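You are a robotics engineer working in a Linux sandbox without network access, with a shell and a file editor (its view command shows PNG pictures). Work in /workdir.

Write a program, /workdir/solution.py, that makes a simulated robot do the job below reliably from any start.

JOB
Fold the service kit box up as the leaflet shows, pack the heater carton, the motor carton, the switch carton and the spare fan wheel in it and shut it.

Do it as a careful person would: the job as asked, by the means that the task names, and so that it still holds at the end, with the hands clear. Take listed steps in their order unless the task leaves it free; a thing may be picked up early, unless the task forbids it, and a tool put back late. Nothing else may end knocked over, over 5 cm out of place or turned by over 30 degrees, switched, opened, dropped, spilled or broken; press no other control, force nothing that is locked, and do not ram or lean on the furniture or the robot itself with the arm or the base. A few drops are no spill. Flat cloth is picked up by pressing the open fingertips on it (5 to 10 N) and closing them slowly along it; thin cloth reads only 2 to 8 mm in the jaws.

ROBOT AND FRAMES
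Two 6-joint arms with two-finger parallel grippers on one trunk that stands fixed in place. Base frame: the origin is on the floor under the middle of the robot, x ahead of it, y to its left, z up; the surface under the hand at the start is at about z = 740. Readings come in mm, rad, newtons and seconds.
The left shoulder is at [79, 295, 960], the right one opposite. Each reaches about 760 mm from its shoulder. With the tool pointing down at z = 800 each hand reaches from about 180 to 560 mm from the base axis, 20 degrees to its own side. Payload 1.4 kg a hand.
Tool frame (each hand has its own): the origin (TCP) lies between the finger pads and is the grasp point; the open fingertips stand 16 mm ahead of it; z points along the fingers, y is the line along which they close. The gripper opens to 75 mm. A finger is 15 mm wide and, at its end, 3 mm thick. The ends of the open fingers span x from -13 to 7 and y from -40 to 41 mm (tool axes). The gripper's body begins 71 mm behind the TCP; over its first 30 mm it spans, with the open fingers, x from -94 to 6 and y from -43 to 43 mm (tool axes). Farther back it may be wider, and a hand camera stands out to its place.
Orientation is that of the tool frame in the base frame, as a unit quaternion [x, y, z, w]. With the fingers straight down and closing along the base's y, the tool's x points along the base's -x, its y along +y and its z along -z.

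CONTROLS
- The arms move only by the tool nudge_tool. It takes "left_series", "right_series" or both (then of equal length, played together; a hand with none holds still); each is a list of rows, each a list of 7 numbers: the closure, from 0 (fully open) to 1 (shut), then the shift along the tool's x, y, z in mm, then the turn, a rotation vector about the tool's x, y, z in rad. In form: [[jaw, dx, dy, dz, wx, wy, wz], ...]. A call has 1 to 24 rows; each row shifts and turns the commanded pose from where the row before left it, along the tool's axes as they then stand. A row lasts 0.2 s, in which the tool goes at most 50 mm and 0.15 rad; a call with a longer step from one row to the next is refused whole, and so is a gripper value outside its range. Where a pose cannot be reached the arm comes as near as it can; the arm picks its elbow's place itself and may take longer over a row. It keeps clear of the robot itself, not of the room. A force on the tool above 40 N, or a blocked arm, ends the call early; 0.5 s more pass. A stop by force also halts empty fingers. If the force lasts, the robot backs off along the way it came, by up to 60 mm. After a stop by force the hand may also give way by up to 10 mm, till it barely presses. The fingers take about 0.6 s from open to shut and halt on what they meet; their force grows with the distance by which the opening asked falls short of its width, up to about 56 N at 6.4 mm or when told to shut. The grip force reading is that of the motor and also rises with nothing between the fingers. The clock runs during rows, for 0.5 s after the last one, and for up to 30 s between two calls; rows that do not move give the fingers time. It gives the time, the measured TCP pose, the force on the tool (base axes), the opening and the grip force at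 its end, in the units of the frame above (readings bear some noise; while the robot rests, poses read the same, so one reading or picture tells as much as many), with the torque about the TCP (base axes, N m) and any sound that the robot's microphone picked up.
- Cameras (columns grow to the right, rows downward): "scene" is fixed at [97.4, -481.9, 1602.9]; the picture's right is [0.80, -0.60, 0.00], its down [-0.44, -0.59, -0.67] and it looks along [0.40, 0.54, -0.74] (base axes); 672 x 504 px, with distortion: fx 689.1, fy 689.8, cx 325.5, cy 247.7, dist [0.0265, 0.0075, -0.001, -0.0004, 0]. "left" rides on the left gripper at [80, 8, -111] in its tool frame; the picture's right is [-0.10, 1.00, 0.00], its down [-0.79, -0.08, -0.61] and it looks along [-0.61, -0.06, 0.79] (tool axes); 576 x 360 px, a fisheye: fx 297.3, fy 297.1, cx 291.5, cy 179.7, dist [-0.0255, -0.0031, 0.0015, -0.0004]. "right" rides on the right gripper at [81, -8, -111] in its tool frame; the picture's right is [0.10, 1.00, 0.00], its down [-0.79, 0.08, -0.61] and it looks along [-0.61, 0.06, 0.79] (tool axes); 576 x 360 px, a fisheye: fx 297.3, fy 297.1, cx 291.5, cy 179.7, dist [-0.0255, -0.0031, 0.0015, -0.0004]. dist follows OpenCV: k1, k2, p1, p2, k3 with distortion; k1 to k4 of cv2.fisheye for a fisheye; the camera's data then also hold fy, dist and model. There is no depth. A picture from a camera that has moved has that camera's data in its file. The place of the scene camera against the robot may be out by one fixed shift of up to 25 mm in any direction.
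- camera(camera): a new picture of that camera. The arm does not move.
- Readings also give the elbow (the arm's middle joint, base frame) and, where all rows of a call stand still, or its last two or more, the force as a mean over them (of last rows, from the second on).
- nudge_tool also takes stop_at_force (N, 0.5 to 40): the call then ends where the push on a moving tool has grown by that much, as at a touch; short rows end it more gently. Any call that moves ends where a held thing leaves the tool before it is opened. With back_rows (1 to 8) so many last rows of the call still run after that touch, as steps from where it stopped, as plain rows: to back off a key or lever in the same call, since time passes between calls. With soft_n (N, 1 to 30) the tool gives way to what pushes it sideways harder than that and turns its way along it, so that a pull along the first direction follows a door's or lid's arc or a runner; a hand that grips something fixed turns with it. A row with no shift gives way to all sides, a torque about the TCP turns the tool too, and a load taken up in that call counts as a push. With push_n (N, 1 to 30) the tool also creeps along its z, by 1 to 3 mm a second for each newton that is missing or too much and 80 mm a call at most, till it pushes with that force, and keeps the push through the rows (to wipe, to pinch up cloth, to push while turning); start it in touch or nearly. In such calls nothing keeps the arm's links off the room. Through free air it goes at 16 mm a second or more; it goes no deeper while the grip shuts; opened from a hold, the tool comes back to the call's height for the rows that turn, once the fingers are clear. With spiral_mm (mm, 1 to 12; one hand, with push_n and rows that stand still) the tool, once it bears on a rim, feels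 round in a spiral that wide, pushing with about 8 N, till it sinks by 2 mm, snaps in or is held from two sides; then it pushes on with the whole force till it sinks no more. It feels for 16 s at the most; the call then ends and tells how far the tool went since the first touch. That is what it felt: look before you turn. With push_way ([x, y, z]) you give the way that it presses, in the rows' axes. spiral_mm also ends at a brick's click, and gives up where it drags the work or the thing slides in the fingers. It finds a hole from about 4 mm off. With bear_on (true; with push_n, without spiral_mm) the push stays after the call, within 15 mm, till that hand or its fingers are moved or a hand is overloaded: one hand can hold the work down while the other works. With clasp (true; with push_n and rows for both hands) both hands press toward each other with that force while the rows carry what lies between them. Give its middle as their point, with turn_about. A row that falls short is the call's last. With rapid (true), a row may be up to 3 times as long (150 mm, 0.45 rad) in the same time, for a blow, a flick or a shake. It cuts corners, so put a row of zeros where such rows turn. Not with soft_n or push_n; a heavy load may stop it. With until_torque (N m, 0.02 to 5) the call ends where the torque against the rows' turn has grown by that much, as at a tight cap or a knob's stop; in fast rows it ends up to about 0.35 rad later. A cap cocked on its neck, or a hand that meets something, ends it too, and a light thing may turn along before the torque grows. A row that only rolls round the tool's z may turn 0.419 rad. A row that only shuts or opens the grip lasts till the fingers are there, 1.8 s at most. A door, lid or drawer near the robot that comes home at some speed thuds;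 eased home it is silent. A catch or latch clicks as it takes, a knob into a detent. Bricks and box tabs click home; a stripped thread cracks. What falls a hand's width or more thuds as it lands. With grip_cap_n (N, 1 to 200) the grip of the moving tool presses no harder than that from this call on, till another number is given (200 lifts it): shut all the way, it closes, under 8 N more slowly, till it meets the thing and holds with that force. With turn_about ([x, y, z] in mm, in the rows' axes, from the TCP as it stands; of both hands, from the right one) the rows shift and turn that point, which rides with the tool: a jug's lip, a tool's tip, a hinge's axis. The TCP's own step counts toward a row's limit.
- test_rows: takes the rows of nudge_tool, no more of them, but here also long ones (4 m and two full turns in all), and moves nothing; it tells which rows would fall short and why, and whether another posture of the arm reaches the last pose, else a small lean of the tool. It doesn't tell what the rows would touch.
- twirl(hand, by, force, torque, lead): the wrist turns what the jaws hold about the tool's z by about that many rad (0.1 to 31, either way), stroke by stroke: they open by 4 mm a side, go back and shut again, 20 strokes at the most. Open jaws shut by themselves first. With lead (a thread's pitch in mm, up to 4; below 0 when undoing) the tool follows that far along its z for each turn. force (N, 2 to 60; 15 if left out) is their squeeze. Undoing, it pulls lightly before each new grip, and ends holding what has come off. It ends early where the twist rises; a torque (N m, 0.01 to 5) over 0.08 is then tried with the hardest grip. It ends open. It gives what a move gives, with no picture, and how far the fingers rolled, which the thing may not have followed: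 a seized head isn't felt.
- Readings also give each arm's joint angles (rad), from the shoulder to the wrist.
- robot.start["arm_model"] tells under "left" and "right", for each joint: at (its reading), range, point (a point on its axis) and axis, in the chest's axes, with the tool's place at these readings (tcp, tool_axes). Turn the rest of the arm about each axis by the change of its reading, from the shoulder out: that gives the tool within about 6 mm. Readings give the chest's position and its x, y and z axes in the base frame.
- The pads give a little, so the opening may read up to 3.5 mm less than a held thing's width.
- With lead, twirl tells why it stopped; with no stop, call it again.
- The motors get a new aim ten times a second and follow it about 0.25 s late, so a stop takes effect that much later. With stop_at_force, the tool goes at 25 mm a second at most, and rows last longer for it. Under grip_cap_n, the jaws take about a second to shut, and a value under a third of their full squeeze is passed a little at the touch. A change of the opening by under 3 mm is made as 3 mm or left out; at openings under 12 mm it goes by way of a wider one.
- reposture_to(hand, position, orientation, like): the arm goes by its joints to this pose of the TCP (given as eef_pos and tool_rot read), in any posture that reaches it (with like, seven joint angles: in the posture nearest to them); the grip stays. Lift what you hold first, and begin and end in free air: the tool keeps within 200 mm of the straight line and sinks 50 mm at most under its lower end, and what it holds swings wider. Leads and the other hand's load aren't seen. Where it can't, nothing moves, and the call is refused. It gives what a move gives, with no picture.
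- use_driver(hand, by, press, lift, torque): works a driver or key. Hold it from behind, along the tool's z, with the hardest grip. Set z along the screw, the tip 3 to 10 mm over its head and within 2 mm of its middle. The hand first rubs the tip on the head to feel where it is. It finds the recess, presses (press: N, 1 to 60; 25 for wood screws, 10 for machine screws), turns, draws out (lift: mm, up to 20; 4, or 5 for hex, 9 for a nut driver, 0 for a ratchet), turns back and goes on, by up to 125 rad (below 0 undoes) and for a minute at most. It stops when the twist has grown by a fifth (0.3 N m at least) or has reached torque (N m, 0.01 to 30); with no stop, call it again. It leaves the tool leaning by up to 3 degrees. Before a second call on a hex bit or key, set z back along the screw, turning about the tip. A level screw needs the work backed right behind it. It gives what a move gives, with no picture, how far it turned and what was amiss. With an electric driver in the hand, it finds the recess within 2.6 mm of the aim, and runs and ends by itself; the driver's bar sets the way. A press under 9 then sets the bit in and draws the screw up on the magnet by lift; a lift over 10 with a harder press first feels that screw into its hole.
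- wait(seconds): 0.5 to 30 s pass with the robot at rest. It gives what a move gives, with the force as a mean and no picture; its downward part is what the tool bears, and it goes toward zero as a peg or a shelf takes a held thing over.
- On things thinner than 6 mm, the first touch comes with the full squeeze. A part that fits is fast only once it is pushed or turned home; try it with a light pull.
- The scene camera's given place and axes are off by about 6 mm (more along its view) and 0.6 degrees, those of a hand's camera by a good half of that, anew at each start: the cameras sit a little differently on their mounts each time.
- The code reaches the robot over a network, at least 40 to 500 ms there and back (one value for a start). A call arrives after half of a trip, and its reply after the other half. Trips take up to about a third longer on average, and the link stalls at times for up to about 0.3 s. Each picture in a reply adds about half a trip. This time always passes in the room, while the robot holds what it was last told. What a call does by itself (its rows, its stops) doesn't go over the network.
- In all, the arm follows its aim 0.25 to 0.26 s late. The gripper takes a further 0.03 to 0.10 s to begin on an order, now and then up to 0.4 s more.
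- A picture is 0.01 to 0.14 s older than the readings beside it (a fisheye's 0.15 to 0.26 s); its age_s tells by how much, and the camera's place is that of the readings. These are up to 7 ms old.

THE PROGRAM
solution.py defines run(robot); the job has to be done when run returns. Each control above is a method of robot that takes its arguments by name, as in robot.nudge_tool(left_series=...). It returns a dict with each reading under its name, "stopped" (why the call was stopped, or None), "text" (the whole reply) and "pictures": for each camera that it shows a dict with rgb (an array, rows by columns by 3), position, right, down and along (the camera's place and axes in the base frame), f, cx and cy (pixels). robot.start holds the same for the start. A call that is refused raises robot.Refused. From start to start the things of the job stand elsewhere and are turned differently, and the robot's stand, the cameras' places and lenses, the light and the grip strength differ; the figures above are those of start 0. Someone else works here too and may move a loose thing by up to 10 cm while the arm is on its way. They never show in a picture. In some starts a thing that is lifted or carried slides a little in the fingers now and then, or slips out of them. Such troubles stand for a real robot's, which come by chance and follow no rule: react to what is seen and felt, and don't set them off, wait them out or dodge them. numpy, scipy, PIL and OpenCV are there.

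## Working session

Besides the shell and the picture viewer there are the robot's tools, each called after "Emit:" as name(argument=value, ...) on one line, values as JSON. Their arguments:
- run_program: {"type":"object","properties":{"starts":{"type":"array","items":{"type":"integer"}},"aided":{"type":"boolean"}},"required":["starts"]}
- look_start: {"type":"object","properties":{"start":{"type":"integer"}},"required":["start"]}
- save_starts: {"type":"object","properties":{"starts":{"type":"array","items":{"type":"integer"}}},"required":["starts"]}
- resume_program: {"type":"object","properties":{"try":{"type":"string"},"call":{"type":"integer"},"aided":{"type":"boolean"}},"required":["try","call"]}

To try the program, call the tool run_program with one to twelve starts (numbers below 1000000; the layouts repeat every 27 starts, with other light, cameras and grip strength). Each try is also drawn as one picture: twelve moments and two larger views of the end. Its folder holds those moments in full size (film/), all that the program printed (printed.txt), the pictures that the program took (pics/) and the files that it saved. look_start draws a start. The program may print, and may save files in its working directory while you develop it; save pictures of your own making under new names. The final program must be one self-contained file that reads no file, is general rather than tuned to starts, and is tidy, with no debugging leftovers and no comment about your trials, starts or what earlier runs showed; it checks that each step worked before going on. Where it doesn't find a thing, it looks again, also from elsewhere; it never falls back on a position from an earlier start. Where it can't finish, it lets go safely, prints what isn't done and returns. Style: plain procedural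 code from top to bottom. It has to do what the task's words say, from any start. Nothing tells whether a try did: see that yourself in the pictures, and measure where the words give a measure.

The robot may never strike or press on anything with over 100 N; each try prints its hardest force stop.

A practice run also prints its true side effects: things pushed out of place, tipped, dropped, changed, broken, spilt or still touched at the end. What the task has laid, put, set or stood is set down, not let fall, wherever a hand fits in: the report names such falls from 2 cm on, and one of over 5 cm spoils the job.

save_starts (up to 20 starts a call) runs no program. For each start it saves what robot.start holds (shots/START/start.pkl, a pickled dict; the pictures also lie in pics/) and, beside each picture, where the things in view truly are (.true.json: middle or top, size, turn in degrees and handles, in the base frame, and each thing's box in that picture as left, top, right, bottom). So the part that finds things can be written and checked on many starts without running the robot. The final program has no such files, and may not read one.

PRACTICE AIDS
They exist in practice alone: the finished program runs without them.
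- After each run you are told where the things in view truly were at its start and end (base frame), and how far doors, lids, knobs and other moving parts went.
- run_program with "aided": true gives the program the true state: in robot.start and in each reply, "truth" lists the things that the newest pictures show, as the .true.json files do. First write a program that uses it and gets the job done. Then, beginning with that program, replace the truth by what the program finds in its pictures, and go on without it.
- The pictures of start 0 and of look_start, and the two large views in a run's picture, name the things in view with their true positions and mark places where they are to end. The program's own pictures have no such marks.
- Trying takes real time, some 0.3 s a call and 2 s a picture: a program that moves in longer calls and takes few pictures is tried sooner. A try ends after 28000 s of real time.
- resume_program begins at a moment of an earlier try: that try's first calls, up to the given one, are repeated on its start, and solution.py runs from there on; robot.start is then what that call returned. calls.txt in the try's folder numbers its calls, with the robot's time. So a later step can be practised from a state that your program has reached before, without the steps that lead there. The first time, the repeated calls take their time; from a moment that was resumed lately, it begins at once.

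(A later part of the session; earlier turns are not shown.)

```bash
cd /workdir; ls; ls dev; wc -l dev/*.py
```

```text
dev
pics
runs
shots
solution.py
start0
v
box.py
cam.py
crop.py
e1.py
e2.py
e_probe.py
e_scoop1.py
geo.py
kin.py
lg.sh
lib.py
mk.sh
mot.py
off.py
ops.py
p2.py
p3.py
p4.py
p5.py
p6.py
plan.py
sheet.py
t1.py
t2.py
t3.py
t4.py
t5.py
t6.py
t7.py
vis0.py
   19 dev/box.py
   36 dev/cam.py
    7 dev/crop.py
   21 dev/e1.py
    9 dev/e2.py
   17 dev/e_probe.py
   20 dev/e_scoop1.py
   59 dev/geo.py
   38 dev/kin.py
  164 dev/lib.py
   83 dev/mot.py
    9 dev/off.py
  303 dev/ops.py
   33 dev/p2.py
    8 dev/p3.py
   28 dev/p4.py
   38 dev/p5.py
    5 dev/p6.py
   57 dev/plan.py
   18 dev/sheet.py
   49 dev/t1.py
   17 dev/t2.py
   51 dev/t3.py
   19 dev/t4.py
   11 dev/t5.py
   12 dev/t6.py
    6 dev/t7.py
   69 dev/vis0.py
 1206 total
```

```bash
cd /workdir; cat dev/kin.py dev/box.py dev/geo.py
```

```text
import numpy as np
from scipy.spatial.transform import Rotation as Ro
SIDE={'left':1,'right':-1}
LO=np.array([-2.58,-1.536,0.035,-1.536,-1.536,-2.059]); HI=np.array([2.58,2.059,3.054,1.536,1.536,2.059])
def unit(v):
    v=np.asarray(v,float); return v/np.linalg.norm(v)
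def ik(hand,p,R):
    """joint angles (left-arm signs), reach reserve, and joint places"""
    base=np.array([60.,300.*SIDE[hand],960.])
    w=p-166.2*R[:,2]-44.4*R[:,0]-base
    yaw=np.arctan2(w[1],w[0]); e=np.array([np.cos(yaw),np.sin(yaw),0]); a=np.array([-e[1],e[0],0]); up=np.array([0,0,1.])
    z=R[:,2]; j5=np.arcsin(np.clip(z@a,-1,1)); s=np.arctan2(z@e,z[2])%(2*np.pi)
    d=np.sin(s)*e+np.cos(s)*up
    x0=np.cross(a,d)
    j6=np.arctan2(R[:,0]@np.cross(z,x0),R[:,0]@x0)
    k=w-74*d-20*e; r,h=k@e,k[2]; L=np.hypot(r,h)
    c=np.clip((L*L-264**2-252.3**2)/(2*264*252.3),-1,1); b=np.arccos(c)
    j2=np.arctan2(r,h)-np.arctan2(252.3*np.sin(b),264+252.3*c); j3=b+0.2402
    q=np.array([-yaw,j2,j3,s-j2-j3,j5,-j6])
    sh=base+20*e
    return q,516.3-L,[sh,sh+264*(np.sin(j2)*e+np.cos(j2)*up),base+w-74*d,base+w]
def margin(hand,p,R):
    q,res,_=ik(hand,p,R)
    return min(np.min(q-LO),np.min(HI-q),res/100)
def frame(z,x):
    z=unit(z); x=np.asarray(x,float); x=unit(x-z*(x@z)); return np.array([x,np.cross(z,x),z]).T
def rot(axis,deg): return Ro.from_rotvec(unit(axis)*np.radians(deg)).as_matrix()
def fk(hand,q):
    """tool pose, and the axes and points of the joints"""
    base=np.array([60.,300.*SIDE[hand],960.]); up=np.array([0,0,1.])
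    e=np.array([np.cos(q[0]),-np.sin(q[0]),0]); a=np.array([-e[1],e[0],0])
    dr=lambda t:np.sin(t)*e+np.cos(t)*up
    p2=base+20*e; p3=p2+264*dr(q[1]); p4=p3+252.3*dr(q[1]+q[2]-0.2402); d=dr(q[1]+q[2]+q[3]); w=p4+74*d
    x0=np.cross(a,d); z=d*np.cos(q[4])+a*np.sin(q[4]); x=x0*np.cos(q[5])-np.cross(z,x0)*np.sin(q[5])
    R=np.array([x,np.cross(z,x),z]).T
    return w+166.2*z+44.4*x,R,np.array([-up,a,a,a,-x0,-z]),np.array([base,p2,p3,p4,w,w])
def jac(hand,q,p):
    _,_,ax,pt=fk(hand,q); return np.vstack([np.cross(ax,(p-pt)/1000).T,ax.T])
import numpy as np, cv2
from scipy.spatial.transform import Rotation as Ro
TH=3.0
def mirror(half): return half+[(-x,y) for x,y in half[::-1]]
# name: (parent, hinge point, hinge axis, outline in the flat blank)
PANELS={'floor':(None,None,None,mirror([(86.5,-69),(86.5,69)])),
 'front':('floor',(0,-69),(-1,0),mirror([(86.5,-118),(86.5,-69)])),
 'top':('front',(0,-118),(-1,0),mirror([(82.5,-125),(82.5,-118)])),
 'inner':('top',(0,-125),(-1,0),mirror([(30,-170),(31.5,-173),(62.5,-173),(64,-170),(80,-170),(82,-125)])),
 'back':('floor',(0,69),(1,0),mirror([(85.5,69),(85.5,118)])),
 'lid':('back',(0,118),(1,0),mirror([(82,118),(82,246)])),
 'flap':('lid',(0,246),(1,0),mirror([(77,246),(65.5,286)]))}
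for s,n in ((1,'R'),(-1,'L')):
    m=lambda pts:[(s*x,y) for x,y in pts][::s]
    PANELS['side'+n]=('floor',(s*86.5,0),(0,-s),m([(86.5,-65.5),(135,-65.5),(135,65.5),(86.5,65.5)]))
    PANELS['fear'+n]=('side'+n,(0,-65.5),(-1,0),m([(88.5,-124),(123,-124),(133.5,-103),(133.5,-65.5),(88.5,-65.5)]))
    PANELS['bear'+n]=('side'+n,(0,65.5),(1,0),m([(88.5,65.5),(133.5,65.5),(133.5,101),(123,121),(88.5,121)]))
    PANELS['wing'+n]=('lid',(s*82,0),(0,-s),m([(82,124),(91,127),(101,135),(112,150),(122,169),(122,224),(82,239)]))
SLOTS=[[(s*x,y) for x,y in [(29,-62.5),(29,-58),(65,-58),(65,-62.5)]][::s] for s in (1,-1)]
from scipy.spatial import cKDTree
def poses(ang):
    T={'floor':(np.eye(3),np.zeros(3))}
    for n,(par,pt,ax,_) in PANELS.items():
        if par:
            R=rot([*ax,0],ang.get(n,0)); c=np.array([*pt,1.5]); T[n]=(T[par][0]@R,T[par][1]+T[par][0]@(c-R@c))
    if S.tipped:
        R,t=T['back']; T={n:(R.T@a,R.T@(b-t)) for n,(a,b) in T.items()}
    return T
def hand_shape():
    P=[]
    for s in (1,-1):
        for z,t,x0 in [(16,3,-7),(8,4.5,-13),(0,6,-18),(-10,7.5,-25),(-20,12,-31),(-30,16,-38),(-40,20,-46),(-50,24,-56),(-64,24,-70)]:
            for x in np.linspace(x0,5,max(2,int((5-x0)/14)+1)): P+=[(x,0,z,s),(x,s*t*(1 if x>-10 else .7),z,s)]
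    P+=[(x,y,z,0) for x in np.linspace(-94,6,6) for y in np.linspace(-46,46,6) for z in (-71,-101)]
    P+=[(-44+36*np.cos(a),36*np.sin(a),z,0) for z in (-120,-145,-170,-195) for a in np.arange(0,6.28,.63)]
    P+=[(x,0,-125,0) for x in (10,30,50)]+[(88+20*i,26*j,-121+20*k,0) for i in(-1,0,1) for j in(-1,0,1) for k in(-1,0,1)]
    return np.array(P,float)
HAND=hand_shape()
def hand_points(t):
    p,R,w=t[:3]; return p+(HAND[:,:3]+np.outer(HAND[:,3],[0,w/2,0]))@R.T
def arm_points(h,t):
    J=ik(h,*t[:2])[2]; ring=np.r_[np.eye(3),-np.eye(3)]*38
    return np.vstack([hand_points(t)]+[a+(b-a)*k+ring for a,b,n in ((J[1],J[2],8),(J[2],J[3],3)) for k in np.linspace(0,1,n)])
def polydist(q,poly):
    a=np.array(poly,float); b=np.roll(a,-1,0); d=b-a
    t=np.clip(((q[:,None]-a)*d).sum(2)/(d*d).sum(1),0,1); e=np.linalg.norm(q[:,None]-a-t[...,None]*d,axis=2).min(1)
    cr=((a[:,1]>q[:,None,1])!=(b[:,1]>q[:,None,1]))&(q[:,None,0]<a[:,0]+(q[:,None,1]-a[:,1])*d[:,0]/np.where(d[:,1]==0,1,d[:,1]))
    return np.where(cr.sum(1)%2==1,0,e)
def card_gap(P,ang,skip=()):
    o,B=S.box; P=(P-o)@B; gap=99
    for n,(Rn,tn) in poses(ang).items():
        q=(P-tn)@Rn; q=q[abs(q[:,2])<30]
        if n not in skip and len(q): gap=min(gap,np.hypot(polydist(q[:,:2],PANELS[n][3]),q[:,2]-1.5).min()-1.5)
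    return gap
def reach(h,t):
    m=9
    for p,R in [t[:2]]+([command(h,t)] if t[3] is not None else []):
        q,res,J=ik(h,p,R); P=hand_points((p,R,40)); m=min(m,np.min(q-LO),np.min(HI-q),res/100,(min(J[2][0],J[3][0])-165)/200,np.min(P[:,0]+25*(HAND[:,0]>55)-np.interp(P[:,2],[850,930],[178,150]))/150)
    m=min(m,(120-np.linalg.norm(p-t[0]))/100,(.36-Ro.from_matrix(R@t[1].T).magnitude())*3)
    return min(m,(hand_points(t)[HAND[:,2]<-45,2].min()-TABLE)/100)
def ranked(options,least=0.):
    """options: (hand, ways, penalty, data); best first, as (score, hand, ways, data)"""
    out=[(min(.3,min(reach(h,t) for t in ways)),pen,h,ways,d) for h,ways,pen,d in options]
    return sorted([(m-pen,h,ways,d) for m,pen,h,ways,d in out if m>least],key=lambda o:-o[0])
def swept(h,ways):
    return np.vstack([arm_points(h,t) for t in ways]+[arm_points(h,(*command(h,t),t[2])) for t in ways if t[3] is not None])
def pair(work,holds):
    """the best working option with the best holding option that keeps clear of it"""
    both=[]; pts=[swept(k[1],k[2][:1]) for k in holds[:60]]
    for w in work[:8]:
        tree=cKDTree(swept(w[1],w[2]))
        for k,P in zip(holds,pts):
            if k[1]!=w[1]:
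                gap=min(100,tree.query(P,distance_upper_bound=100)[0].min()); both.append((min(w[0],k[0],(gap-55)/150)+.2*(w[0]+k[0]+gap/300),w,k,gap))
    both.sort(key=lambda b:-b[0])
    best=next((b for b in both[:10] if passable((b[2][1],b[2][2][::-1]),b[1][1:3])),both[0])
    log('   pair',round(best[0],2),round(best[1][0],2),best[1][1],round(best[2][0],2),best[2][3],np.round(best[3]))
    return best[1:3]
```

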